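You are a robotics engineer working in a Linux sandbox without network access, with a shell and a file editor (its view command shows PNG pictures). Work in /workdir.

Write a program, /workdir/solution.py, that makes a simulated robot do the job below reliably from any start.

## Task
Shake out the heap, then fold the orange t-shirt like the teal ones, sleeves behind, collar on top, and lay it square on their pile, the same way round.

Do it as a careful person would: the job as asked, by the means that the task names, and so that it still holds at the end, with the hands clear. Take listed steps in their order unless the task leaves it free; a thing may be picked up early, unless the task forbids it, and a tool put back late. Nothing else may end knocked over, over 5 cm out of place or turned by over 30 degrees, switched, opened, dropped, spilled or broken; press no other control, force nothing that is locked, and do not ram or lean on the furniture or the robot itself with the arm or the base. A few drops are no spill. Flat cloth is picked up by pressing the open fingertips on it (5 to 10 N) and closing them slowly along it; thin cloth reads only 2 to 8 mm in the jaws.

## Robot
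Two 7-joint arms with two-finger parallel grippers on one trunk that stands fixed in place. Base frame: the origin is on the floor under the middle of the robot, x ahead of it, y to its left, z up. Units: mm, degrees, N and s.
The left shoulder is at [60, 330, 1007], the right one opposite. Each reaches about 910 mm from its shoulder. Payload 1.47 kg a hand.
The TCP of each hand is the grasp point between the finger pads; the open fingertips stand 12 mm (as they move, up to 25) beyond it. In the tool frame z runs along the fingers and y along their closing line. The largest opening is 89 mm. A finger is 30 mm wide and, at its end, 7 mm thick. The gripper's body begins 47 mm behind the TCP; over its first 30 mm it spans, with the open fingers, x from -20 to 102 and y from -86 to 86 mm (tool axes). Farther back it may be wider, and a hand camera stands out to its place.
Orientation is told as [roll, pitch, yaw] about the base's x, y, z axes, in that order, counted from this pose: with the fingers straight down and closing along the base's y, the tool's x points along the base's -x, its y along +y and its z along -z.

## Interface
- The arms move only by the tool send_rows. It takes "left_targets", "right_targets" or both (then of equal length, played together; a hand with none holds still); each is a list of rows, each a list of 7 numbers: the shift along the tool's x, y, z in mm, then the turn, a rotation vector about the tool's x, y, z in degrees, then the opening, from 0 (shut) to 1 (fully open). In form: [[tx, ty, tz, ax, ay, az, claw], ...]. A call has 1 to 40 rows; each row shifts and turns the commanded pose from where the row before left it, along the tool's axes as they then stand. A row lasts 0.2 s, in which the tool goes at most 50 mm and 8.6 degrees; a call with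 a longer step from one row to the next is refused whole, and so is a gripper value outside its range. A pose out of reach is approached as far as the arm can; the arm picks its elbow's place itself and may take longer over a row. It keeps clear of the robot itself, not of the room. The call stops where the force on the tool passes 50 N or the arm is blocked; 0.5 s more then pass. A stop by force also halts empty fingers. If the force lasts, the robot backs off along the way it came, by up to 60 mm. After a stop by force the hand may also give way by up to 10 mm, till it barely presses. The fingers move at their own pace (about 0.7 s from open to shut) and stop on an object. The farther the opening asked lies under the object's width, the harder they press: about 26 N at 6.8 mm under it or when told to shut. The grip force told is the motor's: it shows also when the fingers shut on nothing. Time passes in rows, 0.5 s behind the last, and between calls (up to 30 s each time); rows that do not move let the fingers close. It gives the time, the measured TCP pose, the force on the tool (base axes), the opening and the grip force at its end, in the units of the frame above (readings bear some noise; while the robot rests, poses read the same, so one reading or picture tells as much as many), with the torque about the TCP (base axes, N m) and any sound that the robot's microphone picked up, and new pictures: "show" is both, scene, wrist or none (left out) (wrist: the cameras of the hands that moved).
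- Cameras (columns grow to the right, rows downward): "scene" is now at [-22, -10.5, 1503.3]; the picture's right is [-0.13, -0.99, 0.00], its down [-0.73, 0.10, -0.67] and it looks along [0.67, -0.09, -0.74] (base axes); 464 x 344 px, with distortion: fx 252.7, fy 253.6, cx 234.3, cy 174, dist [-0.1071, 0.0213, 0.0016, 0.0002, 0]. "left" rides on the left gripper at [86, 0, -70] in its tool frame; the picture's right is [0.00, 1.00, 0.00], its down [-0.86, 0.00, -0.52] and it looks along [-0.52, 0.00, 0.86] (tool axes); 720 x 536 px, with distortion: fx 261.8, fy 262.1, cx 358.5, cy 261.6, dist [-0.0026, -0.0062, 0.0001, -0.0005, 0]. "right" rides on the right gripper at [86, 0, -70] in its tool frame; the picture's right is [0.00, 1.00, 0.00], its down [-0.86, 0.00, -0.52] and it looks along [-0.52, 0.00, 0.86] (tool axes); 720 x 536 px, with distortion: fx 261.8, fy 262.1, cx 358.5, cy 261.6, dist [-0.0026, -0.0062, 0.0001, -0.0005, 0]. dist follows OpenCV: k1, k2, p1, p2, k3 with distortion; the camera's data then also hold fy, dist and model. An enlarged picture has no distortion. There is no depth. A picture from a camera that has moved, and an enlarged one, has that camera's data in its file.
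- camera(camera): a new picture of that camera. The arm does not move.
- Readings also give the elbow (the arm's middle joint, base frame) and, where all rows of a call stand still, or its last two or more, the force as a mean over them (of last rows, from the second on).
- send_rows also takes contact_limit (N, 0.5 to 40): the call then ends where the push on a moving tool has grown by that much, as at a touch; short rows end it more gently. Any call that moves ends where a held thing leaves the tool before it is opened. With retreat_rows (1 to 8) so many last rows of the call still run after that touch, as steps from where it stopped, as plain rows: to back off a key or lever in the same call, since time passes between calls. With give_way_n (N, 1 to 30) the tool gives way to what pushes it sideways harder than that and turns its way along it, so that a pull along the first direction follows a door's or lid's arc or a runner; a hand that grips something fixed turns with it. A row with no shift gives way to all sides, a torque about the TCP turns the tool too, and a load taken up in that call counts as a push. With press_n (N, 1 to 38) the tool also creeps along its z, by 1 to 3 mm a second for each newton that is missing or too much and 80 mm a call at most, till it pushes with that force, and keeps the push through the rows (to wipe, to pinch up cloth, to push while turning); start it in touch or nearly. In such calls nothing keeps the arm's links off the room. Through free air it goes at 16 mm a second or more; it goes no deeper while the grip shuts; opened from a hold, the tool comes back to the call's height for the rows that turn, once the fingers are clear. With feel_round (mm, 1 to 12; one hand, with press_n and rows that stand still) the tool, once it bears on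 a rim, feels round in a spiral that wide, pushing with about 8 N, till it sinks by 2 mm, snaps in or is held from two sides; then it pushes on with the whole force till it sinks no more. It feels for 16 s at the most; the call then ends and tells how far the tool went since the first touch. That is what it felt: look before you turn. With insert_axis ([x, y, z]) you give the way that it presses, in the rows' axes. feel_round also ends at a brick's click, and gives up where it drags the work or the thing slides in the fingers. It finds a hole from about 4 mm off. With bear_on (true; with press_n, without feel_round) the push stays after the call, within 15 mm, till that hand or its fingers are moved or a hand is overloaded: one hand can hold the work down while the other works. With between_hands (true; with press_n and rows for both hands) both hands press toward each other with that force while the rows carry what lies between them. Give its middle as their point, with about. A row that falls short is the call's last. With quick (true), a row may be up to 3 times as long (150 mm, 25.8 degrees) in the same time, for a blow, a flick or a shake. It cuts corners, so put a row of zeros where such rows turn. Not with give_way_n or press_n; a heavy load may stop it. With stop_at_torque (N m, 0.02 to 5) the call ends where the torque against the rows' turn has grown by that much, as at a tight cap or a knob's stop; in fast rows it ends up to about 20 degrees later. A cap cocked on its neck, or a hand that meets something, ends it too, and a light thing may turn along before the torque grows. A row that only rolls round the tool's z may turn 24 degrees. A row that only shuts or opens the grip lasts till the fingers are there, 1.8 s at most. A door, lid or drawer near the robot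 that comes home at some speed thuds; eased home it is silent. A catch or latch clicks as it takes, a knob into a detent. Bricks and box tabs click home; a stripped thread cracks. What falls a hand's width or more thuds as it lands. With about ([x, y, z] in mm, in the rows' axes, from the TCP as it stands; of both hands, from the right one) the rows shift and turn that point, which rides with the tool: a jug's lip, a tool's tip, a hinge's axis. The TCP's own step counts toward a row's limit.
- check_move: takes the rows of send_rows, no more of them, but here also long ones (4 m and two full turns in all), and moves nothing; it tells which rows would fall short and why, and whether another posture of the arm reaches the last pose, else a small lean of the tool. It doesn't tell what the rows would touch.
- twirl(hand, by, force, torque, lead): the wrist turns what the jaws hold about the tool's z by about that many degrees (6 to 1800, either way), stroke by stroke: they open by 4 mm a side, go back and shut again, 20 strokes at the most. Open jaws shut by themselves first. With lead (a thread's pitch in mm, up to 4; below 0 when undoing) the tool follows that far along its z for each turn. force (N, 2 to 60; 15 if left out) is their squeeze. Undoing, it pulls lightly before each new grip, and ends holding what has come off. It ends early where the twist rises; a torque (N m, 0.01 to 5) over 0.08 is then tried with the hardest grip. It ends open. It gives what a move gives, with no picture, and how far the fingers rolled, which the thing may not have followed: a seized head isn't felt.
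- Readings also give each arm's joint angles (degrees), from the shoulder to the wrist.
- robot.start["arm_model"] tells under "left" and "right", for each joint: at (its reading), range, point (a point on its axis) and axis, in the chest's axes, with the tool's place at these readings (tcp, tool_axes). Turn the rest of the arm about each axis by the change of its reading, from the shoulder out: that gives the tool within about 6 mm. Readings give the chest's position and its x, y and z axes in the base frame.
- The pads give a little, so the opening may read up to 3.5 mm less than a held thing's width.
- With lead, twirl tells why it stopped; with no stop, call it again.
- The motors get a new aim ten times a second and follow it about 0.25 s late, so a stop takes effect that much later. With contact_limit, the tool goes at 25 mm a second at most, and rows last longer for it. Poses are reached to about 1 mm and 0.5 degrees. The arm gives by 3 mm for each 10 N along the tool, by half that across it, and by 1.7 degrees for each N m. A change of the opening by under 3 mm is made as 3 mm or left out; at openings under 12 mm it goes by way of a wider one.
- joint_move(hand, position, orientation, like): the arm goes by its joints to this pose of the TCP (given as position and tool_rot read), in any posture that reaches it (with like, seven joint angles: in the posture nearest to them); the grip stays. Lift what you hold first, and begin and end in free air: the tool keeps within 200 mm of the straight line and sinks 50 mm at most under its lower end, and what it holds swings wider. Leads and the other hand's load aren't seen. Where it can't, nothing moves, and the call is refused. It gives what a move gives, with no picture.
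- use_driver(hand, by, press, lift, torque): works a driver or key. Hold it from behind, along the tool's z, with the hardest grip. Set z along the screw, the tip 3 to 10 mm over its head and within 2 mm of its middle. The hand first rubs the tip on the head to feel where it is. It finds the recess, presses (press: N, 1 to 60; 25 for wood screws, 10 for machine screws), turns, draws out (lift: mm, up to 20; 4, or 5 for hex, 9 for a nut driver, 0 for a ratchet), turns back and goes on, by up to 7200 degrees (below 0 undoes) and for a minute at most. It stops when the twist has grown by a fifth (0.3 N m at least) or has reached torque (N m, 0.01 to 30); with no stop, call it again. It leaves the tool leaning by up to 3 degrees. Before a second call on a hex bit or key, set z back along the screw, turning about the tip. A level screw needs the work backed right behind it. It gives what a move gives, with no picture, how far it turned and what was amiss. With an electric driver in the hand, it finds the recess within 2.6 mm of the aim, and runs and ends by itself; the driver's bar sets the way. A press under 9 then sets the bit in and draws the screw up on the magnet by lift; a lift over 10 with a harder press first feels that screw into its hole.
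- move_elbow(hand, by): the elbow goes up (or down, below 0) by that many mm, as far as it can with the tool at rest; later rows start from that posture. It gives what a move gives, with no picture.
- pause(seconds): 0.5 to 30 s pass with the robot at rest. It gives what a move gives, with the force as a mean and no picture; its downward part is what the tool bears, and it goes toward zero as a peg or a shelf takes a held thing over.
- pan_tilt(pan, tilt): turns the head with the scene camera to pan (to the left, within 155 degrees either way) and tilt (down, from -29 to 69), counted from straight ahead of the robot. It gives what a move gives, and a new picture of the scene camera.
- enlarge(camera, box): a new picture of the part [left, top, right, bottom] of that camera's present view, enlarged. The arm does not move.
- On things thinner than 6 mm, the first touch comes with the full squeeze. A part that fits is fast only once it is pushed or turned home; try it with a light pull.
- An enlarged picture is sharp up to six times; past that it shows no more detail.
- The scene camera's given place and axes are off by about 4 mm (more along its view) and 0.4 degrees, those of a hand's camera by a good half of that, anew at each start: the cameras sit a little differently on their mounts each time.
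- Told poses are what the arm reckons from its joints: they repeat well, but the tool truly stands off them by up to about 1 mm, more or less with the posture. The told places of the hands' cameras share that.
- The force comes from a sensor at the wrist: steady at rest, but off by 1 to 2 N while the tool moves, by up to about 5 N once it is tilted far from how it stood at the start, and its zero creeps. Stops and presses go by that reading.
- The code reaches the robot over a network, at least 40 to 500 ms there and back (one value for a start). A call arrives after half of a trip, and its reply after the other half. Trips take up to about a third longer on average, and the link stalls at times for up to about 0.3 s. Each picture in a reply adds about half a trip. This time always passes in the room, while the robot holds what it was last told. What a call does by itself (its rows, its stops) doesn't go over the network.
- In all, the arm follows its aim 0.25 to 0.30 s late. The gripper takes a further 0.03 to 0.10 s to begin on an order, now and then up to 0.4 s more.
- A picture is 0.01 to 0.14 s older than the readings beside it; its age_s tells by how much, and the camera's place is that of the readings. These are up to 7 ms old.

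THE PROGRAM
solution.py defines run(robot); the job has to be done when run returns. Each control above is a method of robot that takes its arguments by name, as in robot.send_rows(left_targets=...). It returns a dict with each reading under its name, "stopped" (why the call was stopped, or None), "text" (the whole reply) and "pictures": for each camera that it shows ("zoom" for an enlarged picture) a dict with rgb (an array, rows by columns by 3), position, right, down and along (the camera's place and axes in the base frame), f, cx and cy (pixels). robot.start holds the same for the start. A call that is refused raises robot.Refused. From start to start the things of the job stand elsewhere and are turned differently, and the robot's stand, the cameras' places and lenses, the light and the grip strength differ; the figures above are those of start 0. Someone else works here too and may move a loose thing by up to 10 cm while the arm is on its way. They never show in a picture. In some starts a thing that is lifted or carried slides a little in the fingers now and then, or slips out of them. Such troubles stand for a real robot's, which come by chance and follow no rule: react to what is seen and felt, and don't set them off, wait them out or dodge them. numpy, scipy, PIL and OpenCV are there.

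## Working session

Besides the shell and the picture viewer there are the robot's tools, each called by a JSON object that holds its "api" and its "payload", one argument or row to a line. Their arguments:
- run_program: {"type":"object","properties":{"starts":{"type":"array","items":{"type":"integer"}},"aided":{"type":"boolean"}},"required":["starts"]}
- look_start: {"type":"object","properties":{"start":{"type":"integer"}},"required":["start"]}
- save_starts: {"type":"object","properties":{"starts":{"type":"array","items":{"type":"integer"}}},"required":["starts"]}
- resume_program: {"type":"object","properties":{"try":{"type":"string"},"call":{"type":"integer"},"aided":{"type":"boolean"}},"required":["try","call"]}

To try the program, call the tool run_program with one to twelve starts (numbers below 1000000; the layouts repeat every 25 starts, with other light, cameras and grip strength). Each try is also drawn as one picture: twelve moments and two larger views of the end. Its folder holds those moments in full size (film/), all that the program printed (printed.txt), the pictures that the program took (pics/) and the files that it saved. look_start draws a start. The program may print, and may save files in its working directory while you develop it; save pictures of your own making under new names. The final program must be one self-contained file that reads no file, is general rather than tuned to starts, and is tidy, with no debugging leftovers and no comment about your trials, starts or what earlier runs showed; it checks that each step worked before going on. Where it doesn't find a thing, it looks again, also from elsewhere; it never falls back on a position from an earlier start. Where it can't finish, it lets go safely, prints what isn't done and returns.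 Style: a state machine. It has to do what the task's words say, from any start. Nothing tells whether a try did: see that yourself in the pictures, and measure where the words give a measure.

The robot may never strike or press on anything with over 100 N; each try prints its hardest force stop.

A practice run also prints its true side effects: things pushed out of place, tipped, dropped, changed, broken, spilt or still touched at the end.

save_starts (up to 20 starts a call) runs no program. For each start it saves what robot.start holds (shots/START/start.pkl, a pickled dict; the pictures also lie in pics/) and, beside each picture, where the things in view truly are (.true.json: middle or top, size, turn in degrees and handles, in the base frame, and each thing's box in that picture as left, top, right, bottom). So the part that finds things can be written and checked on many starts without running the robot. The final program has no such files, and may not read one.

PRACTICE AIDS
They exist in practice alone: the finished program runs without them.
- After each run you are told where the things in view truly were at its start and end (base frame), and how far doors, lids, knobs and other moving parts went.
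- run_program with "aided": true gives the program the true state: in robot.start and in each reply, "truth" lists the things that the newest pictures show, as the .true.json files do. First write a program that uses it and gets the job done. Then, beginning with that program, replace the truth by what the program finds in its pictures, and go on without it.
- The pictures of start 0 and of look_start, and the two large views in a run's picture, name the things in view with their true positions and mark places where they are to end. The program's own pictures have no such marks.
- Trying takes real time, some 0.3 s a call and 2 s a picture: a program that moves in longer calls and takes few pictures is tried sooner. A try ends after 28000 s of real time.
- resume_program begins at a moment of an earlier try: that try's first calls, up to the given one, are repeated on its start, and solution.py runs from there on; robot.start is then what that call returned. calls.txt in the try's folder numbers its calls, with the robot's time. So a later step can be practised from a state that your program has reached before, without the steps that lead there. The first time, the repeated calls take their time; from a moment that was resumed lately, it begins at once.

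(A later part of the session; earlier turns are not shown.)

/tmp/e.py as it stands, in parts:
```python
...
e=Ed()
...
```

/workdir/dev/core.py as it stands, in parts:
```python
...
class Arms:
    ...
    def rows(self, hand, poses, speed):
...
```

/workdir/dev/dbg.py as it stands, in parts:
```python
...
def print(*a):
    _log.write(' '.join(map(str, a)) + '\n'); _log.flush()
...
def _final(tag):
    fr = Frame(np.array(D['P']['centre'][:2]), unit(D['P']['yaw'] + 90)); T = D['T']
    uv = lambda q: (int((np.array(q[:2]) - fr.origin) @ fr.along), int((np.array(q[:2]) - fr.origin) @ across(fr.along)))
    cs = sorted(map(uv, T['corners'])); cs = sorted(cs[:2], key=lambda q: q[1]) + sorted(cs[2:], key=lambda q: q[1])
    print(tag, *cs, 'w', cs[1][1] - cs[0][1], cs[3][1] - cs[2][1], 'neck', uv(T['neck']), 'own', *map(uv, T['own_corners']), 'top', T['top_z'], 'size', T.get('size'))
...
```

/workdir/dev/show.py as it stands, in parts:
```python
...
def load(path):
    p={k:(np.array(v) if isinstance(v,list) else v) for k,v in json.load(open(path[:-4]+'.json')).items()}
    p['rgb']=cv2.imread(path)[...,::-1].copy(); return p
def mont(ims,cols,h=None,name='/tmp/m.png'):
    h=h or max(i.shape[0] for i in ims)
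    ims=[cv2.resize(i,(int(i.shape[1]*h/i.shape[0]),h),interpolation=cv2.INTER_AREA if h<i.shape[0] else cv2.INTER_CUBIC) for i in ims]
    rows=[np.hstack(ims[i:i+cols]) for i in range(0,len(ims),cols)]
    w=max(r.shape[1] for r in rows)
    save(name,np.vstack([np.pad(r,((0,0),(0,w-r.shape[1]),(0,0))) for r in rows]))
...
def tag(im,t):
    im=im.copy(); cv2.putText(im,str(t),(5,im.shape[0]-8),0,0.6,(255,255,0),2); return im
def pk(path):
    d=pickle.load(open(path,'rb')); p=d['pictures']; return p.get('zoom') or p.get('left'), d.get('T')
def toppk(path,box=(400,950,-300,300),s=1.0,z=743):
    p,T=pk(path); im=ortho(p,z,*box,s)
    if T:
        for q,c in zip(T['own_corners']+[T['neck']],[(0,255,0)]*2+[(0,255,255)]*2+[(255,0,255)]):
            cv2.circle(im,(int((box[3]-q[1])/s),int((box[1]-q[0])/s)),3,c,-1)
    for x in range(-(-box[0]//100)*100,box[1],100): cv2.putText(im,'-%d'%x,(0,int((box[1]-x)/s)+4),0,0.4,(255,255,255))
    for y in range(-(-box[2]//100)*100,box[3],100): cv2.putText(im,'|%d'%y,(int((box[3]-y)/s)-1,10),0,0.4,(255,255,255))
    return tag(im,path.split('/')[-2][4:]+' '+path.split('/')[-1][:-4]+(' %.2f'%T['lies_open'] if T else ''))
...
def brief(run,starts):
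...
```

```bash
cd /workdir/dev; python3 -c "
from show import *
brief('019',[26, 27, 25, 28, 29, 30, 31, 34, 32, 36, 38, 33])" | cut -c1-900
```

```text
<26 {}> survey shake_out spread spread <OFF 2> tuck tuck <NEED -5 lacking -6> stack inspect <FINAL (-113, -85) (-106, 88) (77, -112) (95, 95) w 173 207 neck (106, -1) own (61, 16) (44, -43) (28, -7) (30, -10) top 823.0 size None> <inspect: the shirt is not square on the pile (20 mm off)> fetch recover shake_out shake_out shake_out shake_out <dev time limit>
<27 {}> survey shake_out spread spread <OFF 5> tuck tuck <NEED 38 lacking 48> nudge <NEED 38 lacking 48> sight_pile <PILE [644.0, 320.0, 771.0] -80.0> <PILE [644.0, 320.0, 771.0] -80.0> <NEED 7 lacking 8> nudge <NEED 7 lacking 8> sight_pile <PILE [643.0, 313.0, 771.0] -84.0> <PILE [643.0, 313.0, 771.0] -84.0> <NEED -4 lacking -4> stack inspect <FINAL (-105, -81) (-106, 83) (94, -102) (94, 106) w 164 208 neck (108, 10) own (68, 43) (49, -90) (39, -25) (34, 4) top 819.0 size None> <inspect: the shirt is not square on the pile (19 mm off)> fetch recover shake_out shake_out <dev time limit>
<25 {}> survey shake_out spread <OFF 18> tuck tuck <NEED -10 lacking -12> stack inspect <FINAL (-112, -80) (-107, 80) (106, -101) (99, 86) w 160 187 neck (115, -12) own (53, 37) (56, -66) (52, -21) (30, -4) top 829.0 size None> <inspect: the shirt on the pile is not smooth, with its collar in the middle> fetch recover shake_out shake_out shake_out shake_out shake_out <dev time limit>
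<28 {'STACK_INSET': 26.0, 'STACK_LEAN': 11.0}> survey shake_out spread spread <OFF 6> tuck tuck <NEED -5 lacking -6> stack inspect <FINAL (-114, -81) (-107, 87) (99, -89) (81, 102) w 168 191 neck (98, -1) own (79, 57) (53, -21) (19, -7) (28, 16) top 825.0 size None> <The shirt lies folded on the pile, within 10 mm of its edges.>
<29 {'STACK_INSET': 26.0, 'STACK_LEAN': 11.0}> survey shake_out spread spread <OFF 3> tuck tuck <NEED 13 lacking 16> nudge <NEED 13 lacking 16> sight_pile <PILE [639.0, 345.0, 771.0] -92.0> <PILE [639.0, 345.0, 771.0] -92.0> <NEED -4 lacking -6> stack inspect <FINAL (-112, -83) (-127, 81) (87, -77) (67, 113) w 164 190 neck (80, 25) own (58, 67) (41, -35) (16, -14) (13, 26) top 821.0 size None> <inspect: the shirt is not square on the pile (26 mm off)> fetch recover shake_out shake_out shake_out <dev time limit>
<30 {'STACK_INSET': 26.0, 'STACK_LEAN': 11.0}> survey shake_out spread <OFF 6> tuck tuck <NEED 6 lacking 8> stack inspect <FINAL (-112, -85) (-111, 81) (86, -104) (99, 77) w 166 181 neck (102, -22) own (16, 46) (17, -13) (20, -8) (30, 39) top 833.0 size None> <inspect: the shirt on the pile is not smooth, with its collar in the middle> fetch recover shake_out shake_out shake_out spread <OFF 2> tuck tuck <NEED 6 lacking 8> stack inspect <FINAL (-113, -86) (-115, 84) (96, -90) (101, 86) w 170 176 neck (99, -2) own (51, 31) (14, -6) (27, -21) (40, 5) top 827.0 size None> <The shirt lies folded on the pile, within 12 mm of its edges.>
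<31 {'SHAKES': 3}> survey shake_out spread spread <OFF 7> tuck tuck <NEED 8 lacking 10> nudge <NEED 8 lacking 10> sight_pile <PILE [637.0, 351.0, 771.0] -96.0> <PILE [637.0, 351.0, 771.0] -96.0> <NEED -3 lacking -4> stack inspect <FINAL (-96, -90) (-110, 79) (100, -72) (85, 106) w 169 178 neck (102, 11) own (86, 42) (60, -45) (17, -19) (29, 16) top 821.0 size None> <The shirt lies folded on the pile, within 15 mm of its edges.>
<34 {'SHAKES': 3}> survey shake_out spread spread <OFF 6> tuck tuck <NEED 4 lacking 4> stack inspect <FINAL (-100, -82) (-103, 84) (78, -104) (84, 112) w 166 216 neck (104, 5) own (90, 37) (56, -44) (35, -4) (22, 3) top 822.0 size None> <inspect: the shirt is not square on the pile (19 mm off)> fetch recover shake_out fetch recover shake_out shake_out shake_out <dev time limit>
<32 {'SHAKES': 3}> survey shake_out spread <OFF 7> tuck tuck <NEED -0 lacking -0> stack inspect <FINAL (-111, -89) (-104, 97) (95, -95) (93, 118) w 186 213 neck (108, 20) own (79, 95) (39, -83) (49, -55) (30, 16) top 826.0 size None> <inspect: the shirt is not square on the pile (30 mm off)> fetch recover shake_out shake_out shake_out <shake_out: no cloth in the right hand> recover <BASKET [890.0, -333.0, 780.0] [835.0, -334.0, 780.0]> shake_out <shake_out: no cloth in the right hand> recover <BASKET [835.0, -334.0, 780.0] [825.0, -326.0, 780.0]> shake_out <dev time limit>
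<36 {'STACK_INSET': 26.0, 'STACK_LEAN': 11.0, 'SHAKES': 3}> survey shake_out spread spread <OFF 9> tuck tuck <NEED 14 lacking 17> nudge <NEED 14 lacking 17> sight_pile <PILE [643.0, 344.0, 771.0] -94.0> <PILE [643.0, 344.0, 771.0] -94.0> <NEED -2 lacking -2> stack inspect <FINAL (-111, -88) (-109, 86) (91, -87) (78, 101) w 174 188 neck (87, -3) own (85, 52) (69, -22) (18, -12) (27, 10) top 824.0 size None> <inspect: the shirt is not square on the pile (17 mm off)> fetch recover shake_out shake_out shake_out <dev time limit>
<38 {'STACK_INSET': 26.0, 'STACK_LEAN': 11.0, 'SHAKES': 3}> survey shake_out spread spread <OFF 6> tuck tuck <NEED 28 lacking 36> nudge <NEED 28 lacking 36> sight_pile <PILE [650.0, 333.0, 771.0] -94.0> <PILE [650.0, 333.0, 771.0] -94.0> <NEED -3 lacking -4> stack inspect <FINAL (-106, -88) (-119, 74) (102, -77) (69, 117) w 162 194 neck (96, 2) own (52, 97) (44, -13) (22, -9) (17, 9) top 823.0 size None> <inspect: the shirt is not square on the pile (28 mm off)> fetch recover shake_out fetch recover shake_out <dev time limit>
<33 {'STACK_INSET': 26.0, 'STACK_LEAN': 11.0, 'SHAKES': 3}> survey shake_out spread ['stopped in row 10 (right hand): the held thing left the tool; the commanded pose is now the measured one'] <spread: no cloth in the right hand> recover shake_out shake_out spread <OFF -3> tuck tuck <NEED -43 lacking -54> stack inspect <FINAL (-116, -79) (-113, 81) (93, -106) (105, 83) w 160 189 neck (102, -3) own (48, 25) (55, -34) (38, 3) (37, 0) top 821.0 size None> <inspect: the shirt is not square on the pile (16 mm off)> fetch recover shake_out <dev time limit>
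```

```bash
cd /workdir; grep -v '^#' runs/019_start25/log.txt | cut -c1-200 | head -70; grep '^#' runs/019_start25/log.txt | cut -c1-230 | sed 's/ q\[[^]]*\]//g' | head -30
```

```text
25 {}
== survey table 779.3
     T [[562, -45, 741], [634, -36, 741], [690, -139, 741], [586, 36, 741]] [725.0, -63.0, 745.0] 0.21 851.0
     T [[562, -45, 741], [634, -36, 741], [690, -139, 741], [586, 36, 741]] [725.0, -63.0, 745.0] 0.21 851.0
     T [[562, -45, 741], [634, -36, 741], [690, -139, 741], [586, 36, 741]] [725.0, -63.0, 745.0] 0.21 851.0
     T [[562, -45, 741], [634, -36, 741], [690, -139, 741], [586, 36, 741]] [725.0, -63.0, 745.0] 0.21 851.0
   surface_height 743.3
     T [[562, -45, 741], [634, -36, 741], [690, -139, 741], [586, 36, 741]] [725.0, -63.0, 745.0] 0.21 851.0
     T [[562, -45, 741], [634, -36, 741], [690, -139, 741], [586, 36, 741]] [725.0, -63.0, 745.0] 0.21 851.0
     T [[562, -45, 741], [634, -36, 741], [690, -139, 741], [586, 36, 741]] [725.0, -63.0, 745.0] 0.21 851.0
     T [[562, -45, 741], [634, -36, 741], [690, -139, 741], [586, 36, 741]] [725.0, -63.0, 745.0] 0.21 851.0
     T [[562, -45, 741], [634, -36, 741], [690, -139, 741], [586, 36, 741]] [725.0, -63.0, 745.0] 0.21 851.0
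     T [[562, -45, 741], [634, -36, 741], [690, -139, 741], [586, 36, 741]] [725.0, -63.0, 745.0] 0.21 851.0
     T [[562, -45, 741], [634, -36, 741], [690, -139, 741], [586, 36, 741]] [725.0, -63.0, 745.0] 0.21 851.0
   surface_height 774.7
   find_pile Pile(frame=Frame(origin=array([619.33, 356.5 ]), along=array([ 1.  , -0.03])), length=223.0, width=184.0)
== look table 736.7
     T [[562, -45, 741], [634, -36, 741], [690, -139, 741], [586, 36, 741]] [725.0, -63.0, 745.0] 0.21 851.0
     T [[562, -45, 741], [634, -36, 741], [690, -139, 741], [586, 36, 741]] [725.0, -63.0, 745.0] 0.21 851.0
     T [[562, -45, 741], [634, -36, 741], [690, -139, 741], [586, 36, 741]] [725.0, -63.0, 745.0] 0.21 851.0
   edge 445.0 lane 9.0 table 736.7 pile_top 778.7 obst 629.0 -200.0 0 None
   find_front None
== shake_out table 736.7
   find_ends [array([ 691.44, -140.17]), array([575.35,  42.32])]
     T [[562, -45, 741], [634, -36, 741], [690, -139, 741], [586, 36, 741]] [725.0, -63.0, 745.0] 0.21 851.0
     T [[562, -45, 741], [634, -36, 741], [690, -139, 741], [586, 36, 741]] [725.0, -63.0, 745.0] 0.21 851.0
   still [ 691.44 -140.17] 0.71 0.04
     T [[562, -45, 741], [634, -36, 741], [692, -137, 741], [586, 36, 741]] [725.0, -63.0, 745.0] 0.2 851.0
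     T [[562, -45, 741], [634, -36, 741], [693, -137, 741], [586, 36, 741]] [725.0, -63.0, 745.0] 0.2 851.0
     T [[562, -45, 741], [635, -38, 741], [696, -131, 746], [586, 36, 741]] [726.0, -63.0, 745.0] 0.2 850.0
     T [[561, -44, 741], [637, -52, 741], [648, -159, 767], [586, 36, 741]] [726.0, -67.0, 744.0] 0.22 844.0
     T [[561, -44, 741], [637, -52, 741], [648, -159, 767], [586, 36, 741]] [726.0, -67.0, 744.0] 0.22 844.0
   still [575.35  42.32] 0.96 0.03
     T [[561, -44, 741], [637, -53, 741], [648, -159, 767], [587, 36, 741]] [726.0, -67.0, 744.0] 0.22 844.0
     T [[561, -44, 741], [637, -52, 741], [648, -159, 767], [587, 36, 741]] [726.0, -67.0, 744.0] 0.22 844.0
     T [[561, -43, 741], [637, -52, 741], [648, -159, 767], [592, 36, 740]] [726.0, -67.0, 744.0] 0.22 844.0
     T [[602, 46, 926], [623, -40, 984], [621, -105, 1198], [633, 106, 1188]] [713.0, -22.0, 1042.0] 0.2 1209.0
     T [[608, 160, 925], [588, -129, 931], [622, -211, 1198], [633, 212, 1189]] [645.0, 4.0, 1097.0] 0.16 1212.0
     T [[615, 168, 1010], [591, -123, 1010], [620, -208, 1281], [635, 210, 1279]] [647.0, 7.0, 1179.0] 0.16 1293.0
     T [[613, 164, 909], [588, -125, 912], [621, -209, 1179], [635, 210, 1178]] [648.0, 6.0, 1079.0] 0.16 1191.0
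   find_hanging Hanging(depth=282.0, middle=20.847369662656288, print_seen=False)
     T [[763, 143, 752], [738, -157, 742], [490, -219, 749], [507, 198, 745]] [587.0, -18.0, 764.0] 0.63 786.0
     T [[762, 143, 752], [736, -158, 742], [495, -215, 750], [511, 200, 755]] [598.0, -18.0, 749.0] 0.64 774.0
== look table 736.7
     T [[762, 143, 752], [736, -158, 742], [495, -214, 750], [511, 200, 755]] [598.0, -18.0, 749.0] 0.64 774.0
     T [[762, 143, 752], [736, -158, 742], [495, -214, 750], [511, 200, 755]] [598.0, -18.0, 749.0] 0.64 774.0
     T [[762, 143, 752], [736, -158, 742], [495, -214, 750], [511, 200, 755]] [598.0, -18.0, 749.0] 0.64 774.0
   edge 445.0 lane 9.0 table 736.7 pile_top 778.7 obst 629.0 -197.0 0 HemGuess(middle=None, inward=array([-1.,  0.]), tries=3)
   find_front None
   find_hem Hem(corners=[array([ 731.87, -147.36]), array([751.2 , 130.73])], inward=array([-1.  ,  0.07]))
== spread table 736.7
     T [[762, 143, 752], [736, -158, 742], [495, -214, 750], [511, 200, 755]] [598.0, -18.0, 749.0] 0.64 774.0
   still [752.46 118.24] 0.8 0.04
   still [ 731.94 -146.46] 0.64 0.16
     T [[762, 143, 752], [732, -157, 741], [495, -214, 750], [511, 200, 755]] [598.0, -18.0, 749.0] 0.64 774.0
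     T [[762, 142, 751], [732, -157, 742], [495, -215, 750], [511, 200, 755]] [598.0, -18.0, 749.0] 0.64 774.0
     T [[741, 138, 753], [727, -161, 741], [494, -215, 750], [515, 200, 756]] [601.0, -19.0, 747.0] 0.62 774.0
     T [[614, 138, 1201], [623, -133, 1190], [625, -130, 846], [608, 205, 866]] [612.0, -5.0, 778.0] 0.18 1201.0
     T [[614, 164, 1201], [619, -151, 1189], [644, -138, 848], [597, 202, 866]] [628.0, -7.0, 786.0] 0.13 1201.0
     T [[616, 161, 1287], [623, -150, 1276], [648, -142, 933], [612, 201, 951]] [628.0, -7.0, 871.0] 0.14 1287.0
     T [[617, 163, 1187], [623, -148, 1174], [646, -144, 831], [614, 207, 850]] [627.0, -3.0, 769.0] 0.14 1187.0
   find_hanging Hanging(depth=424.0, middle=11.436173659484853, print_seen=False)
     T [[451, 170, 760], [455, -140, 746], [763, -192, 761], [724, 204, 747]] [852.0, 11.0, 742.0] 0.88 777.0
     T [[432, 164, 742], [442, -130, 751], [762, -193, 759], [724, 204, 747]] [851.0, 11.0, 742.0] 0.9 774.0
== look table 736.7
     T [[432, 164, 742], [442, -130, 751], [762, -193, 759], [724, 204, 747]] [851.0, 11.0, 742.0] 0.9 774.0
     T [[432, 164, 742], [442, -130, 751], [762, -193, 759], [724, 204, 747]] [851.0, 11.0, 742.0] 0.9 774.0
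     T [[432, 164, 742], [442, -130, 751], [762, -193, 759], [724, 204, 747]] [851.0, 11.0, 742.0] 0.9 774.0
   edge 445.0 lane 9.0 table 736.7 pile_top 778.7 obst 629.0 -193.0 0 HemGuess(middle=array([445.,   9.]), inward=array([1., 0.]), tries=2)
   find_front Frame(origin=array([691.17,  16.77]), along=array([ 1.  , -0.02]))
#1 park<survey t=3.9 w=2 l [600, 221, 994] op88.8 F[0.1, 0.0, -0.1] e305 | r [364, -147, 1057] op88.8 F[-0.3, 0.0, 0.1] e-374
#2 park<survey t=7.9 w=5 l [600, 220, 994] op88.8 F[0.2, 0.0, -0.2] e305 | r [600, -220, 994] op88.8 F[0.0, 0.2, -0.2] e-304
#3 pictures_from<pictures_from<overview t=9.8 w=8 l [610, 50, 1189] op88.8 F[0.3, -0.4, -0.1] e253 | r [600, -220, 994] op88.8 F[-0.1, 0.0, -0.2] e-304
#5 pictures_from<pictures_from<closeup t=12.7 w=11 l [581, 323, 1070] op88.8 F[0.1, 0.3, 0.1] e335 | r [600, -220, 994] op88.8 F[0.0, -0.1, 0.0] e-305
#7 feel_table<survey t=17.0 w=17 l [540, 160, 775] op30.8 F[0.2, 0.2, 0.1] e281 | r [600, -220, 994] op88.8 F[0.3, -0.1, -0.3] e-305
#8 press<feel_table<survey t=18.3 w=18 l [540, 160, 766] op30.8 F[0.2, 0.2, 0.3] e280 | r [600, -220, 994] op88.8 F[0.1, -0.1, -0.4] e-305
#9 press<feel_table<survey t=19.6 w=19 l [540, 160, 757] op30.8 F[0.2, 0.1, 0.0] e278 | r [600, -220, 994] op88.8 F[0.1, 0.1, -0.3] e-305
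#10 press<feel_table<survey t=21.0 w=20 l [540, 160, 748] op30.8 F[0.5, 0.1, 0.2] e277 | r [600, -220, 994] op88.8 F[0.1, 0.0, -0.2] e-305
#11 press<feel_table<survey t=22.3 w=20 l [540, 161, 740] op30.8 F[0.3, 0.1, 0.0] e276 | r [600, -220, 994] op88.8 F[0.3, -0.1, -0.2] e-305
#12 press<feel_table<survey t=23.6 w=21 l [540, 161, 740] op30.8 F[-3.6, 1.5, 8.1] e275 | r [600, -220, 994] op88.8 F[0.2, -0.1, -0.3] e-304
#13 feel_table<survey t=25.3 w=23 l [540, 160, 912] op30.8 F[0.2, 0.1, -0.2] e299 | r [600, -220, 994] op88.8 F[0.1, -0.2, -0.3] e-304
#14 park<look t=27.5 w=26 l [601, 221, 917] op30.8 F[0.6, 0.3, -0.2] e303 | r [600, -220, 994] op88.8 F[0.1, 0.1, -0.2] e-305
#15 park<look t=28.6 w=26 l [600, 220, 916] op30.8 F[0.0, 0.2, -0.1] e302 | r [600, -220, 916] op88.8 F[0.2, 0.1, -0.5] e-302
#16 pictures_from<pictures_from<overview t=30.7 w=30 l [611, 50, 1145] op88.3 F[0.5, 0.0, -0.7] e262 | r [600, -220, 917] op88.8 F[0.0, 0.0, -0.2] e-303
#18 take_ends<shake_out t=33.4 w=33 l [540, 209, 939] op36.8 F[0.3, 0.4, 0.0] e311 | r [600, -220, 917] op88.8 F[0.3, 0.2, -0.2] e-303
#19 take<take_ends<shake_out t=35.3 w=35 l [539, 210, 939] op36.8 F[0.0, 0.0, -0.1] e311 | r [690, -140, 866] op36.8 F[0.4, 0.1, -0.5] e-264
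#20 pinch<take<take_ends t=37.5 w=42 l [539, 210, 938] op36.8 F[0.1, 0.0, -0.2] e311 | r [692, -139, 745] op36.8 F[-0.1, 0.1, -0.1] e-258
#21 press<pinch<take<take_ends t=38.8 w=51 l [539, 210, 939] op36.8 F[0.0, 0.1, -0.3] e311 | r [693, -138, 743] op37.2 F[-1.6, 0.6, 6.7] e-258
#22 pinch<take<take_ends<shake_out t=40.7 w=68 l [539, 210, 939] op36.8 F[0.0, -0.1, -0.3] e311 | r [694, -132, 744] op3.2 F[-0.2, -0.1, 6.5] e-255
#23 take_ends<shake_out t=42.1 w=80 l [539, 210, 938] op36.8 F[0.1, -0.1, -0.3] e311 | r [647, -160, 765] op3.2 F[0.0, 0.2, -0.6] e-270
#24 take<take_ends<shake_out t=44.4 w=102 l [575, 43, 868] op36.8 F[0.1, -0.2, -0.1] e251 | r [647, -160, 765] op3.2 F[0.2, 0.2, -0.4] e-270
#25 pinch<take<take_ends t=46.7 w=124 l [576, 42, 746] op36.8 F[0.4, 0.4, 2.1] e233 | r [647, -160, 765] op3.2 F[0.1, 0.0, -0.4] e-270
#26 press<pinch<take<take_ends t=48.0 w=139 l [576, 42, 744] op37.2 F[0.0, -0.2, 5.6] e233 | r [647, -160, 765] op3.2 F[0.2, 0.0, -0.6] e-270
#27 pinch<take<take_ends<shake_out t=49.9 w=162 l [577, 35, 745] op2.8 F[-0.3, 0.7, 7.5] e229 | r [647, -160, 765] op3.2 F[0.1, 0.1, -0.4] e-270
#28 lift_and_shake<shake_out t=53.8 w=199 l [618, 105, 1189] op2.8 F[0.0, -0.2, -0.3] e286 | r [621, -106, 1195] op3.2 F[-0.1, 0.2, -0.9] e-284
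#29 lift_and_shake<shake_out t=59.4 w=243 l [619, 212, 1190] op2.8 F[0.0, -1.6, -0.5] e314 | r [621, -212, 1196] op3.2 F[0.0, 1.6, -0.8] e-312
#30 lift_and_shake<shake_out t=61.3 w=258 l [620, 209, 1278] op2.8 F[0.1, -1.1, -0.8] e309 | r [619, -208, 1278] op3.2 F[0.2, 1.1, -0.7] e-309
#31 lift_and_shake<shake_out t=63.6 w=276 l [620, 209, 1177] op2.8 F[0.5, -1.0, -0.3] e321 | r [620, -210, 1176] op3.2 F[-0.1, 1.1, -0.4] e-321
#32 draw_out<shake_out t=68.8 w=314 l [489, 197, 745] op2.8 F[1.1, -1.0, 2.4] e294 | r [488, -220, 746] op3.2 F[0.6, 1.5, 1.4] e-300
#33 release<draw_out<shake_out t=71.0 w=330 l [480, 197, 834] op26.0 F[0.3, 0.0, -0.4] e317 | r [480, -221, 835] op27.2 F[-0.4, 0.3, -0.6] e-321
```

```bash
cd /workdir/dev; python3 - <<'E'
from show import *
import glob
ims=[]
for s in [26, 27, 25, 28, 29, 30, 31, 34, 32, 36, 38, 33]:
    f=sorted(glob.glob(f'/workdir/runs/019_start{s}/*_final.pkl'))[1]
    d=pickle.load(open(f,'rb')); P=d['P']; box=(480,800,205,505); im=toppk(f,box,0.8,797)
    a=np.radians(P['yaw']+90); u=np.array([np.cos(a),np.sin(a)]); v=np.array([-u[1],u[0]])
    c=[np.array(P['centre'][:2])+i*114.5*u+j*94.5*v for i,j in ((1,1),(1,-1),(-1,-1),(-1,1))]
    cv2.polylines(im,[np.int32([((box[3]-q[1])/.8,(box[1]-q[0])/.8) for q in c])],True,(0,255,255),1)
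    ims.append(im)
mont(ims,4,400)
E
```

```text
(no output)
```

View /tmp/m.png

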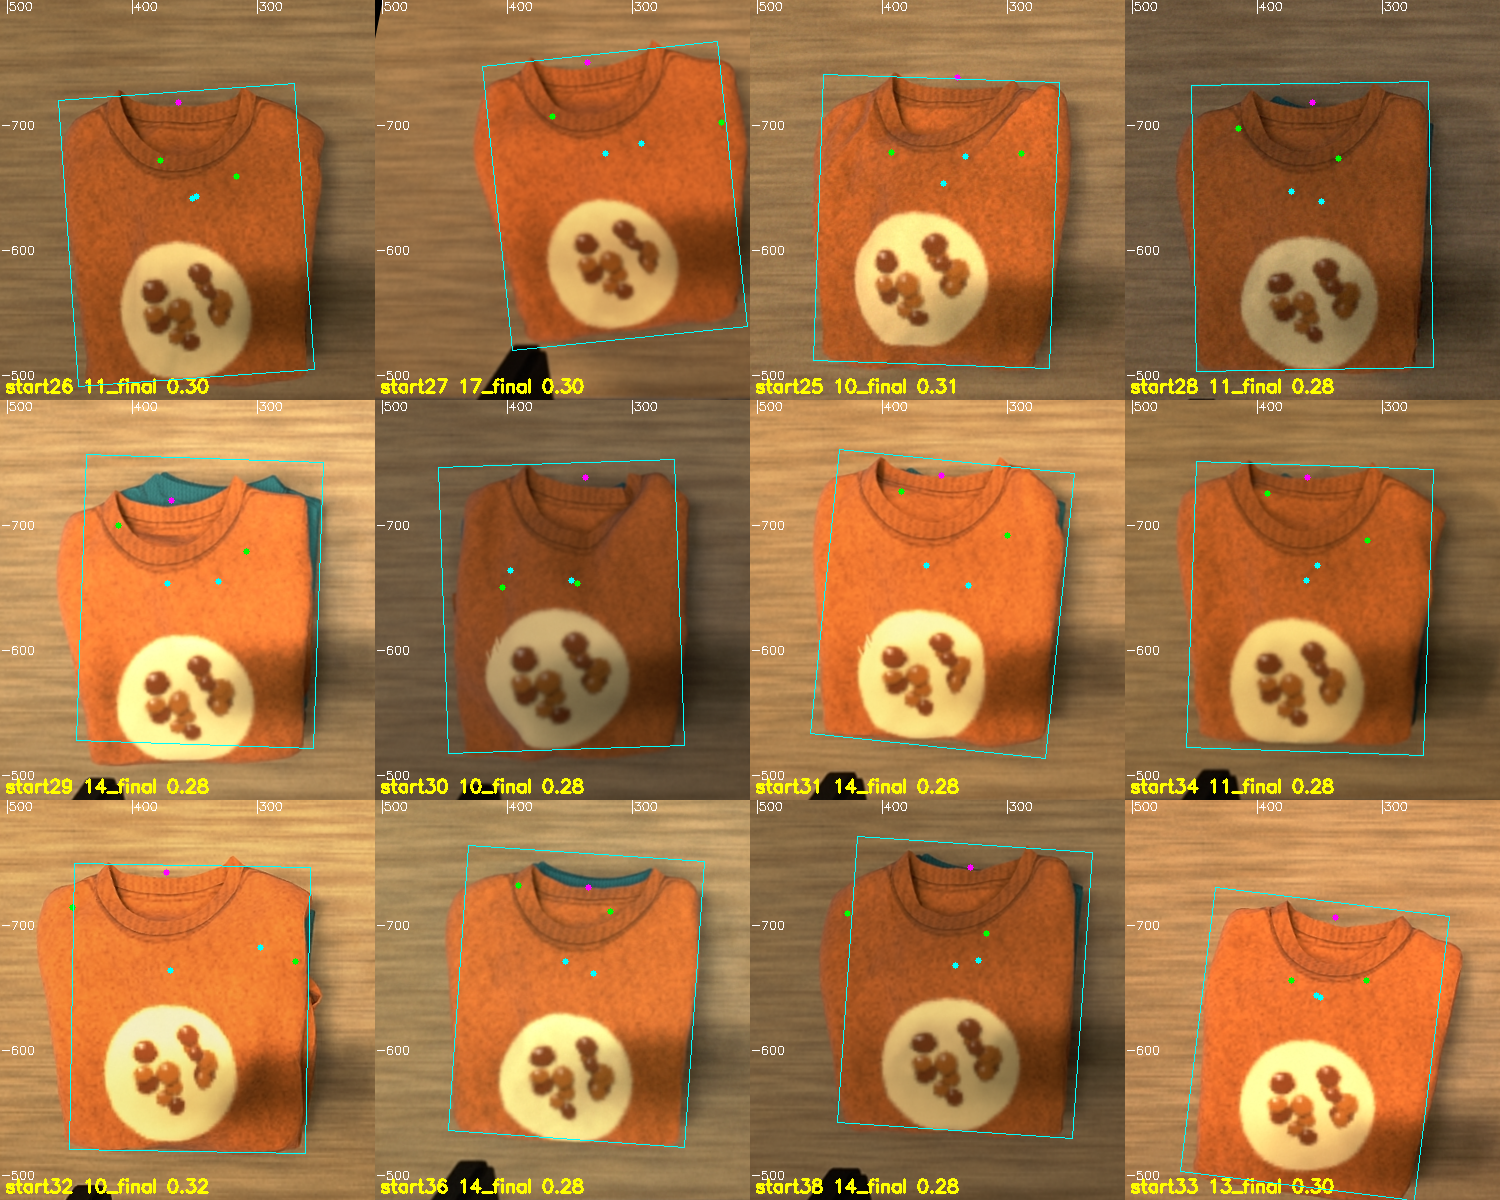

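```bash
cd /workdir/dev; python3 - <<'E'
from show import *
import glob
ims=[]
for s in [26, 27, 25, 28, 29, 30, 31, 34, 32, 36, 38, 33]:
    f=sorted(glob.glob(f'/workdir/runs/019_start{s}/*_carry.pkl'))[0]
    p,T=pk(f); r=p['rgb']; w=r.shape[1]; ims.append(tag(np.ascontiguousarray(r[:,w//7:w-w//7]),s))
mont(ims,4,380)
E
grep -A12 "== stack" /workdir/runs/019_start29/log.txt | grep -v "^     T" | cut -c1-220 | sed 's/ q\[[^]]*\]//g'; grep -E "^#.*(lay_on|stack)" /workdir/runs/019_start29/log.txt | sed 's/ q\[[^]]*\]//g' | cut -c1-200
```

```text
== stack table 736.7000761542777
#99 take<stack t=243.6 w=848 l [646, 47, 829] op53.5 F[0.2, -0.3, 0.0] e237 | r [648, -50, 829] op52.1 F[0.1, -0.1, 0.4] e-234
   still [645.92  46.58] 0.96 0.07
   still [647.44 -49.93] 0.85 0.1
#100 pinch<take<stack t=246.4 w=854 l [646, 48, 748] op53.5 F[0.2, 0.1, -0.2] e228 | r [648, -52, 748] op52.1 F[0.0, 0.0, 0.8] e-226
#101 press<pinch<take<stack t=247.7 w=864 l [648, 47, 744] op54.0 F[-0.8, 1.6, 6.0] e227 | r [649, -51, 744] op52.1 F[-0.9, -1.2, 5.6] e-225
#102 pinch<take<stack t=256.1 w=954 l [655, 45, 746] op7.9 F[-1.2, -0.1, 8.3] e227 | r [656, -49, 746] op7.9 F[-1.9, -0.7, 8.4] e-224
#103 stack t=259.4 w=987 l [713, 51, 1057] op7.2 F[0.2, -1.3, -1.4] e266 | r [715, -52, 1058] op7.7 F[-0.4, 1.2, -0.8] e-264
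#99 take<stack t=243.6 w=848 l [646, 47, 829] op53.5 F[0.2, -0.3, 0.0] e237 | r [648, -50, 829] op52.1 F[0.1, -0.1, 0.4] e-234
#100 pinch<take<stack t=246.4 w=854 l [646, 48, 748] op53.5 F[0.2, 0.1, -0.2] e228 | r [648, -52, 748] op52.1 F[0.0, 0.0, 0.8] e-226
#101 press<pinch<take<stack t=247.7 w=864 l [648, 47, 744] op54.0 F[-0.8, 1.6, 6.0] e227 | r [649, -51, 744] op52.1 F[-0.9, -1.2, 5.6] e-225
#102 pinch<take<stack t=256.1 w=954 l [655, 45, 746] op7.9 F[-1.2, -0.1, 8.3] e227 | r [656, -49, 746] op7.9 F[-1.9, -0.7, 8.4] e-224
#103 stack t=259.4 w=987 l [713, 51, 1057] op7.2 F[0.2, -1.3, -1.4] e266 | r [715, -52, 1058] op7.7 F[-0.4, 1.2, -0.8] e-264
#106 lay_on_pile<lay_on_pile<stack t=266.4 w=1048 l [716, 391, 1017] op6.7 F[0.2, -1.9, 0.1] e334 | r [712, 289, 1017] op7.2 F[-0.5, -1.6, 2.4] e-129
#107 lay_on_pile<lay_on_pile<stack t=271.1 w=1094 l [546, 398, 795] op7.2 F[1.2, -0.8, 2.6] e333 | r [544, 292, 795] op7.7 F[-1.5, -1.4, 4.8] e-71
#108 release<lay_on_pile<lay_on_pile t=274.0 w=1118 l [500, 398, 883] op30.7 F[1.1, -0.4, 0.1] e339 | r [498, 294, 884] op30.7 F[-1.4, -1.4, 2.1] e-79
```

View /tmp/m.png

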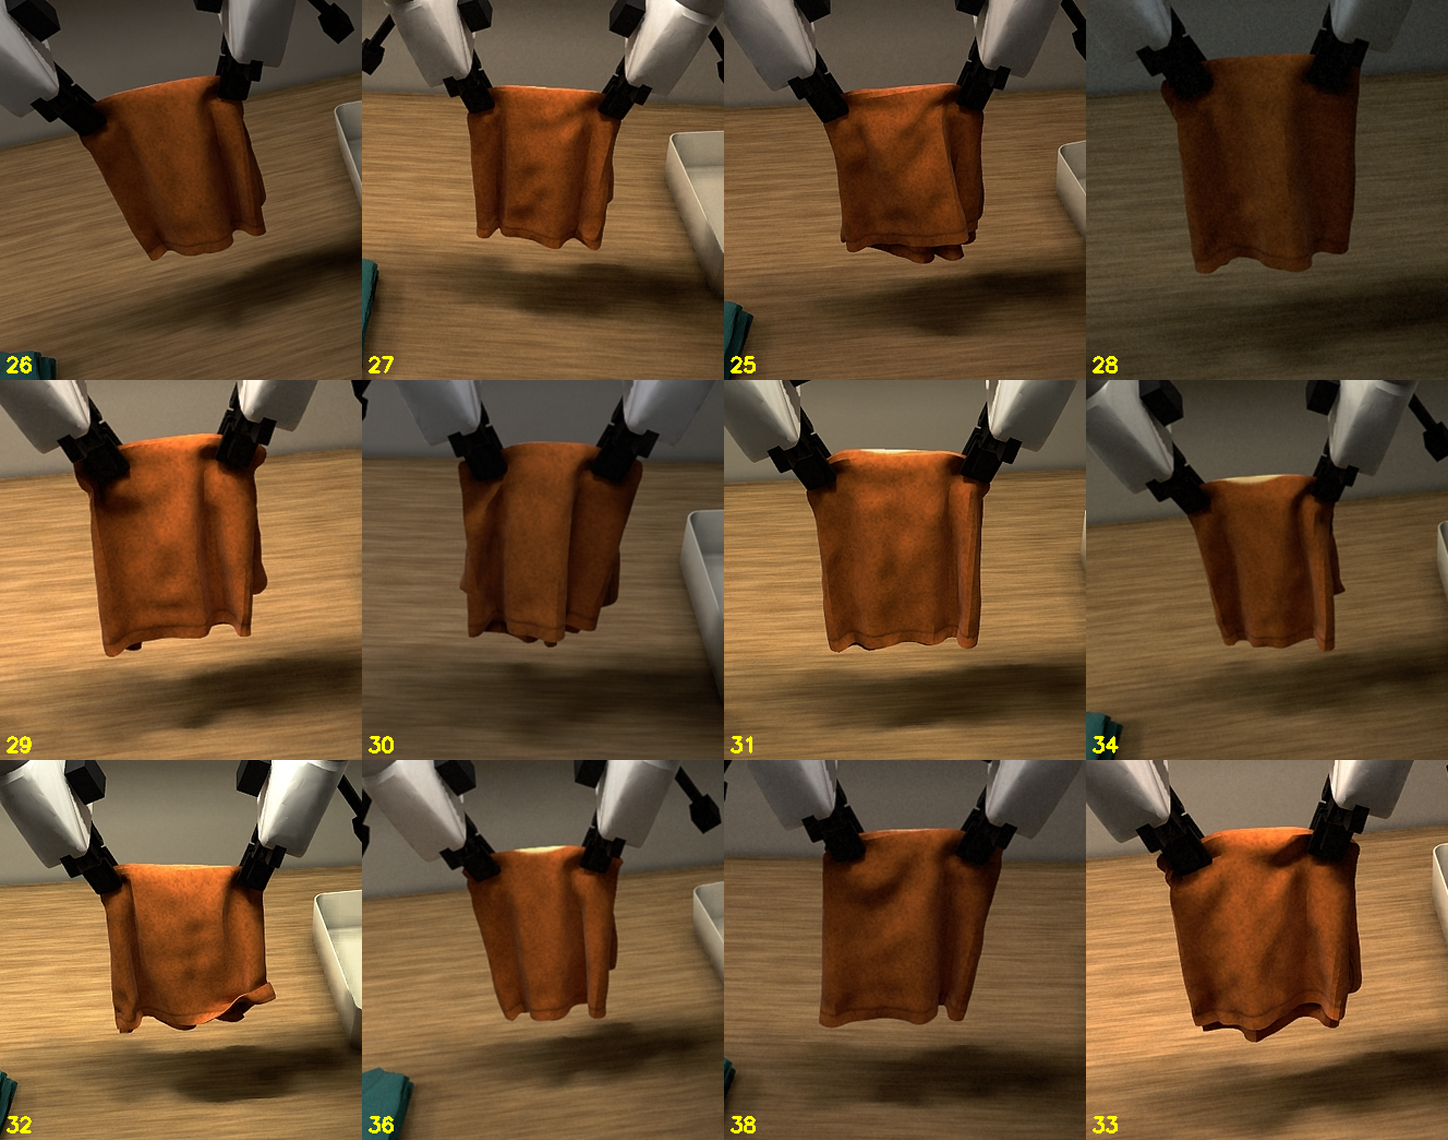

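```bash
cd /workdir; cat > /tmp/off.py <<'E'
import re,glob,sys,numpy as np,json
def tips(l):
    m=re.findall(r'[lr] \[(-?\d+), (-?\d+), (-?\d+)\]',l); return np.array(m,float)
for run in sys.argv[1:]:
  for d in sorted(glob.glob(f'/workdir/runs/{run}_start*')):
    L=open(d+'/log.txt').read().split('\n'); need=None
    for i,l in enumerate(L):
        if l.startswith('NEED'): need=l.split()[-1]
        if l.startswith('== stack'):
            out=[]; cur=None; rows=[]
            for m in L[i+1:i+60]:
                if m.startswith('#'): cur=m; rows.append([m,None])
                if m.startswith('     T') and rows: rows[-1][1]=np.array(json.loads(re.findall(r'\]\] (\[[^]]*\])',m)[0]))
                if m.startswith('FINAL'): fin=m; break
            else: continue
            for m,n in rows:
                w=m.split()[1]
                if n is None or w.startswith(('park','pict','press','take')): continue
                t=tips(m); c=t.mean(0); e=(t[0]-t[1])[:2]; e/=np.linalg.norm(e); a=np.array([e[1],-e[0]])
                out.append('%s(%4d,%4d,%4d)'%(w[:2],(n-c)[:2]@a,(n-c)[:2]@e,n[2]-c[2]))
            c=np.array(re.findall(r'\((-?\d+), (-?\d+)\)',fin),int)
            print(d[-11:].split('/')[-1],'%4s'%need,*out[1:],'| end',(c[2,1]+c[3,1])//2,'neck',c[4],'fold',(c[0]+c[1])//2)
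E
python3 /tmp/off.py 019 018 017
```

```text
019_start25  -12 pi( 205,  -7,  -2) st(  30, -10,-211) la(  30, -13,-210) la( 211, -13, -15) re( 256, -14,-104) | end -8 neck [115 -12] fold [-110    0]
019_start26   -6 pi( 201,   3,  -2) st(  48,   8,-195) la(  26,  -2,-194) la( 202,   4, -15) re( 244,   0,-105) | end -9 neck [106  -1] fold [-110    1]
019_start27   -4 pi( 198,   2,  -3) st(  31,   5,-199) la(  28,   0,-196) la( 201,  10, -10) re( 246,   9, -99) | end 2 neck [108  10] fold [-106    1]
019_start28   -6 pi( 198,  -3,  -4) st(  45,  -3,-197) la(  46, -17,-188) la( 195,  -7, -13) re( 236,  -4,-103) | end 6 neck [98 -1] fold [-111    3]
019_start29   -6 pi( 199,   4,  -4) st(  31,  -2,-198) la(  31,  -2,-191) la( 195,   8, -12) re( 220,  26,-100) | end 18 neck [80 25] fold [-120   -1]
019_start30    8 pi( 203,  -9,  -3) st(  33,   2,-202) la(  21, -11,-200) la( 197, -20, -13) re( 241, -23,-102) | end -14 neck [102 -22] fold [-112   -2]
019_start30    8 pi( 201,   0,  -4) st(  34,  -2,-206) la(  38, -12,-199) la( 196,  -9,  -5) re( 240,  -3, -96) | end -2 neck [99 -2] fold [-114   -1]
019_start31   -4 pi( 191,   2,  -2) st(  30,   7,-190) la(  26,  -5,-187) la( 192,   7, -12) re( 238,   6,-100) | end 17 neck [102  11] fold [-103   -6]
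019_start32   -0 pi( 198,   4,  -2) st(  22,  21,-203) la(  30,  17,-200) la( 202,  18, -12) re( 246,  19,-102) | end 11 neck [108  20] fold [-108    4]
019_start33  -54 pi( 203,  -2,  -5) st(  10,   2,-200) la(  32,  -2,-195) la( 199,  -2, -12) re( 243,   0,-101) | end -12 neck [102  -3] fold [-115    1]
019_start34    4 pi( 189,   2,  -1) st(  26,   8,-191) la(  27,  -2,-187) la( 192,   4, -15) re( 237,   4,-105) | end 4 neck [104   5] fold [-102    1]
019_start36   -2 pi( 187,  -1,  -3) st(  41, -10,-183) la(  42, -11,-178) la( 182,   0, -16) re( 221,  -6,-107) | end 7 neck [87 -3] fold [-110   -1]
019_start38   -4 pi( 194,  -3,  -4) st(  33,   1,-197) la(  31,  -2,-190) la( 189,   0, -17) re( 233,   0,-106) | end 20 neck [96  2] fold [-113   -7]
018_start50   -6 pi( 217,  -1,   0) pi( 216,  -2,   0) pi( 193,  -3,  -2) st(  34,   7,-189) la(  28,   1,-185) la( 188,   4, -15) re( 235,   3,-105) | end -4 neck [99  5] fold [-106    0]
018_start50   -6 pi( 218,  -1,   0) pi( 217,   0,   1) pi( 194,   2,  -2) st(  29,   7,-193) la(  21,  -2,-188) la( 188,  -1, -17) re( 233,  -1,-107) | end -2 neck [98  1] fold [-110    1]
018_start51    0 pi( 218,   1,   0) pi( 217,   0,   1) pi( 195,   0,  -2) st(  20,  -5,-191) la(  28, -14,-186) la( 192,  -3, -18) re( 238,  -4,-107) | end -2 neck [105  -3] fold [-108    4]
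018_start51    0 pi( 213,   4,  -1) pi( 190,   0,  -3) st(  43,  -4,-184) la(  43, -11,-177) la( 185,   3, -17) re( 230,   3,-107) | end 7 neck [98  4] fold [-99   2]
018_start52   13 pi( 223,   1,   0) pi( 222,   1,   0) pi( 202,  -3,  -2) st(  28,   6,-202) la(  24,  -4,-199) la( 201,  -7, -10) re( 248,  -4,-100) | end 2 neck [108  -1] fold [-108   -5]
018_start52   13 pi( 216,  17,   4) pi( 215,  16,   4) pi( 202,  17,   1) st(  45,  25,-201) la(  33,  10,-203) la( 214,  10, -10) re( 260,  11,-102) | end 1 neck [120  16] fold [-110   -3]
018_start54   -2 pi( 222,  -4,   0) pi( 221,  -3,   0) pi( 201,  -5,  -2) st(  24, -10,-200) la(  18, -13,-197) la( 204,  -5, -11) re( 249,  -8,-102) | end -8 neck [115   0] fold [-101   -3]
018_start54   -2 pi( 216,  -6,  -1) pi( 215,  -7,   0) pi( 195,  -3,  -3) st(  35,  -2,-194) la(  30,  -9,-191) la( 196,  -6, -11) re( 241,  -4,-101) | end 13 neck [107   0] fold [-103    0]
018_start55   -3 pi( 221,   0,   0) pi( 221,   0,   0) pi( 199,   0,  -2) st(  20,   9,-202) la(  22,   1,-198) la( 203,   6, -15) re( 248,   6,-106) | end 4 neck [110   8] fold [-107   -2]
018_start55   -3 pi( 221,   0,  -1) pi( 220,   0,   0) pi( 198,   0,  -3) st(  42,   7,-193) la(  24,  -5,-190) la( 201,   2, -15) re( 238,  -5,-105) | end -4 neck [101  -2] fold [-116    2]
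018_start55   -3 pi( 217,   5,  -1) pi( 217,   4,   0) pi( 195,  12,  -3) st(  35,  12,-193) la(  20,   0,-191) la( 197,   8, -15) re( 241,  10,-105) | end 8 neck [104  13] fold [-109   -3]
018_start56    5 pi( 225,  -5,  -1) pi( 204, -10,  -3) st(  24,  -9,-205) la(  25, -16,-197) la( 205,  -6,  -9) re( 250,  -8, -98) | end 4 neck [109  -4] fold [-109    0]
018_start56    5 pi( 220,  -2,   0) pi( 220,   0,   0) pi( 200,  -2,  -2) st(  28,  -5,-200) la(  37, -18,-191) la( 201,  -5,  -9) re( 245,  -3, -98) | end 7 neck [104  -1] fold [-112   -3]
018_start56    5 pi( 222,  -3,   0) pi( 221,  -3,   0) pi( 200,  -3,  -2) st(  21,   1,-198) la(  14,   0,-194) la( 201,   0,  -8) re( 246,   1, -98) | end 4 neck [105   5] fold [-107    3]
018_start57    2 pi( 222,  -2,   0) pi( 221,  -2,   0) pi( 201,  -3,  -2) st(  28,  10,-204) la(  31,   4,-200) la( 207,   2, -15) re( 252,   5,-105) | end 7 neck [112   7] fold [-111   -1]
018_start57    2 pi( 221,  -3,   3) pi( 200,  -4,  -2) st(  37,  -8,-195) la(  27, -17,-190) la( 197,  -7, -14) re( 243,  -6,-105) | end -2 neck [104  -2] fold [-111    1]
018_start58  -46 pi( 218,   0,  -1) pi( 215,  -3,   0) pi( 194,  -1,  -3) st(  28,   0,-193) la(  20,  -3,-191) la( 194,   2, -16) re( 240,   6,-106) | end 7 neck [103   8] fold [-110    3]
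018_start58  -46 pi( 219,   0,  -1) pi( 218,   0,   0) pi( 197,   3,  -3) st(  21,   0,-196) la(  18,   1,-193) la( 197,   0, -16) re( 240,  -1,-105) | end 9 neck [104   1] fold [-104    6]
018_start59   -2 pi( 222,   5,  -1) pi( 221,   1,   0) pi( 205,  -3,  -2) st(  38,  14,-207) la(  33,  12,-205) la( 211,  11, -10) re( 258,   8, -96) | end -8 neck [118   8] fold [-103   -2]
018_start60   -0 pi( 218,   0,   0) pi( 197,  -3,  -3) st(  20,   3,-197) la(  20,   5,-194) la( 197,   4, -15) re( 242,   8,-105) | end 4 neck [106  12] fold [-107    2]
017_start25  -13 pi( 221,   0,  -1) pi( 220,   0,   0) pi( 200,   0,  -3) st(  10,   8,-196) la(  22,   0,-192) la( 197,  -1, -10) re( 243,  -3,-100) | end 2 neck [103   0] fold [-108    2]
017_start26   -5 pi( 222,   5,  -1) pi( 198,   8,  -3) st(  21,   2,-202) la(  28, -11,-195) la( 199,   4,  -9) re( 230, -12, -96) | end -2 neck [ 91 -11] fold [-124    3]
017_start27   -3 pi( 221,   5,   0) pi( 220,   3,   0) pi( 199,   1,  -1) st(  30,   6,-198) la(  32,   0,-196) la( 204,   6, -10) re( 244,   4,-100) | end 3 neck [107   4] fold [-112    6]
017_start32   -0 pi( 217,   2,  -1) pi( 197,   0,  -3) st(  36,   1,-190) la(  24,  -8,-186) la( 194,  -8, -15) re( 239,  -9,-105) | end -1 neck [101  -5] fold [-110   -6]
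017_start33  -54 pi( 225,   0,  -1) pi( 224,   0,   0) pi( 205,   0,  -3) st(  18,  14,-205) la(  25,  13,-204) la( 205,   4, -19) re( 250,   5,-109) | end -9 neck [110   6] fold [-106    4]
017_start35   -4 pi( 221,   4,   0) pi( 220,   4,   0) pi( 198,   0,  -2) st(  40, -14,-192) la(  41, -22,-183) la( 196,  -5, -10) re( 242,  -4,-100) | end 9 neck [103  -1] fold [-109   -3]
017_start37  -13 pi( 217,  -1,   0) pi( 216,  -2,   0) pi( 194,   0,  -2) st(  48,  14,-184) la(  38,  13,-183) la( 193,   6, -14) re( 240,   6,-104) | end -3 neck [104   8] fold [-111   -3]
017_start38  -16 pi( 218,  -4,  -1) pi( 217,  -5,   0) pi( 198,  -4,  -2) st(  27,   6,-191) la(  22,  -2,-188) la( 198,  -1, -16) re( 243,  -2,-106) | end 1 neck [105   1] fold [-110   -3]
017_start39    7 pi( 216,   7,   0) pi( 216,   7,   0) pi( 196,   4,  -2) st(  41,   5,-196) la(  32,  -2,-191) la( 193,  11,  -9) re( 238,  10, -95) | end -1 neck [102   9] fold [-108    0]
017_start45  -15 pi( 218,  -3,  -1) pi( 197,  -2,  -3) st(  22,  -8,-197) la(  22,  -9,-192) la( 197,  -1, -14) re( 242,  -1,-103) | end -4 neck [106   0] fold [-105    0]
017_start47   -2 pi( 221,   0,  -1) pi( 220,  -1,   0) pi( 200,  -3,  -3) st(  38,   0,-195) la(  27,  -5,-194) la( 203,   1, -14) re( 248,   1,-103) | end 2 neck [110   3] fold [-106    5]
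```

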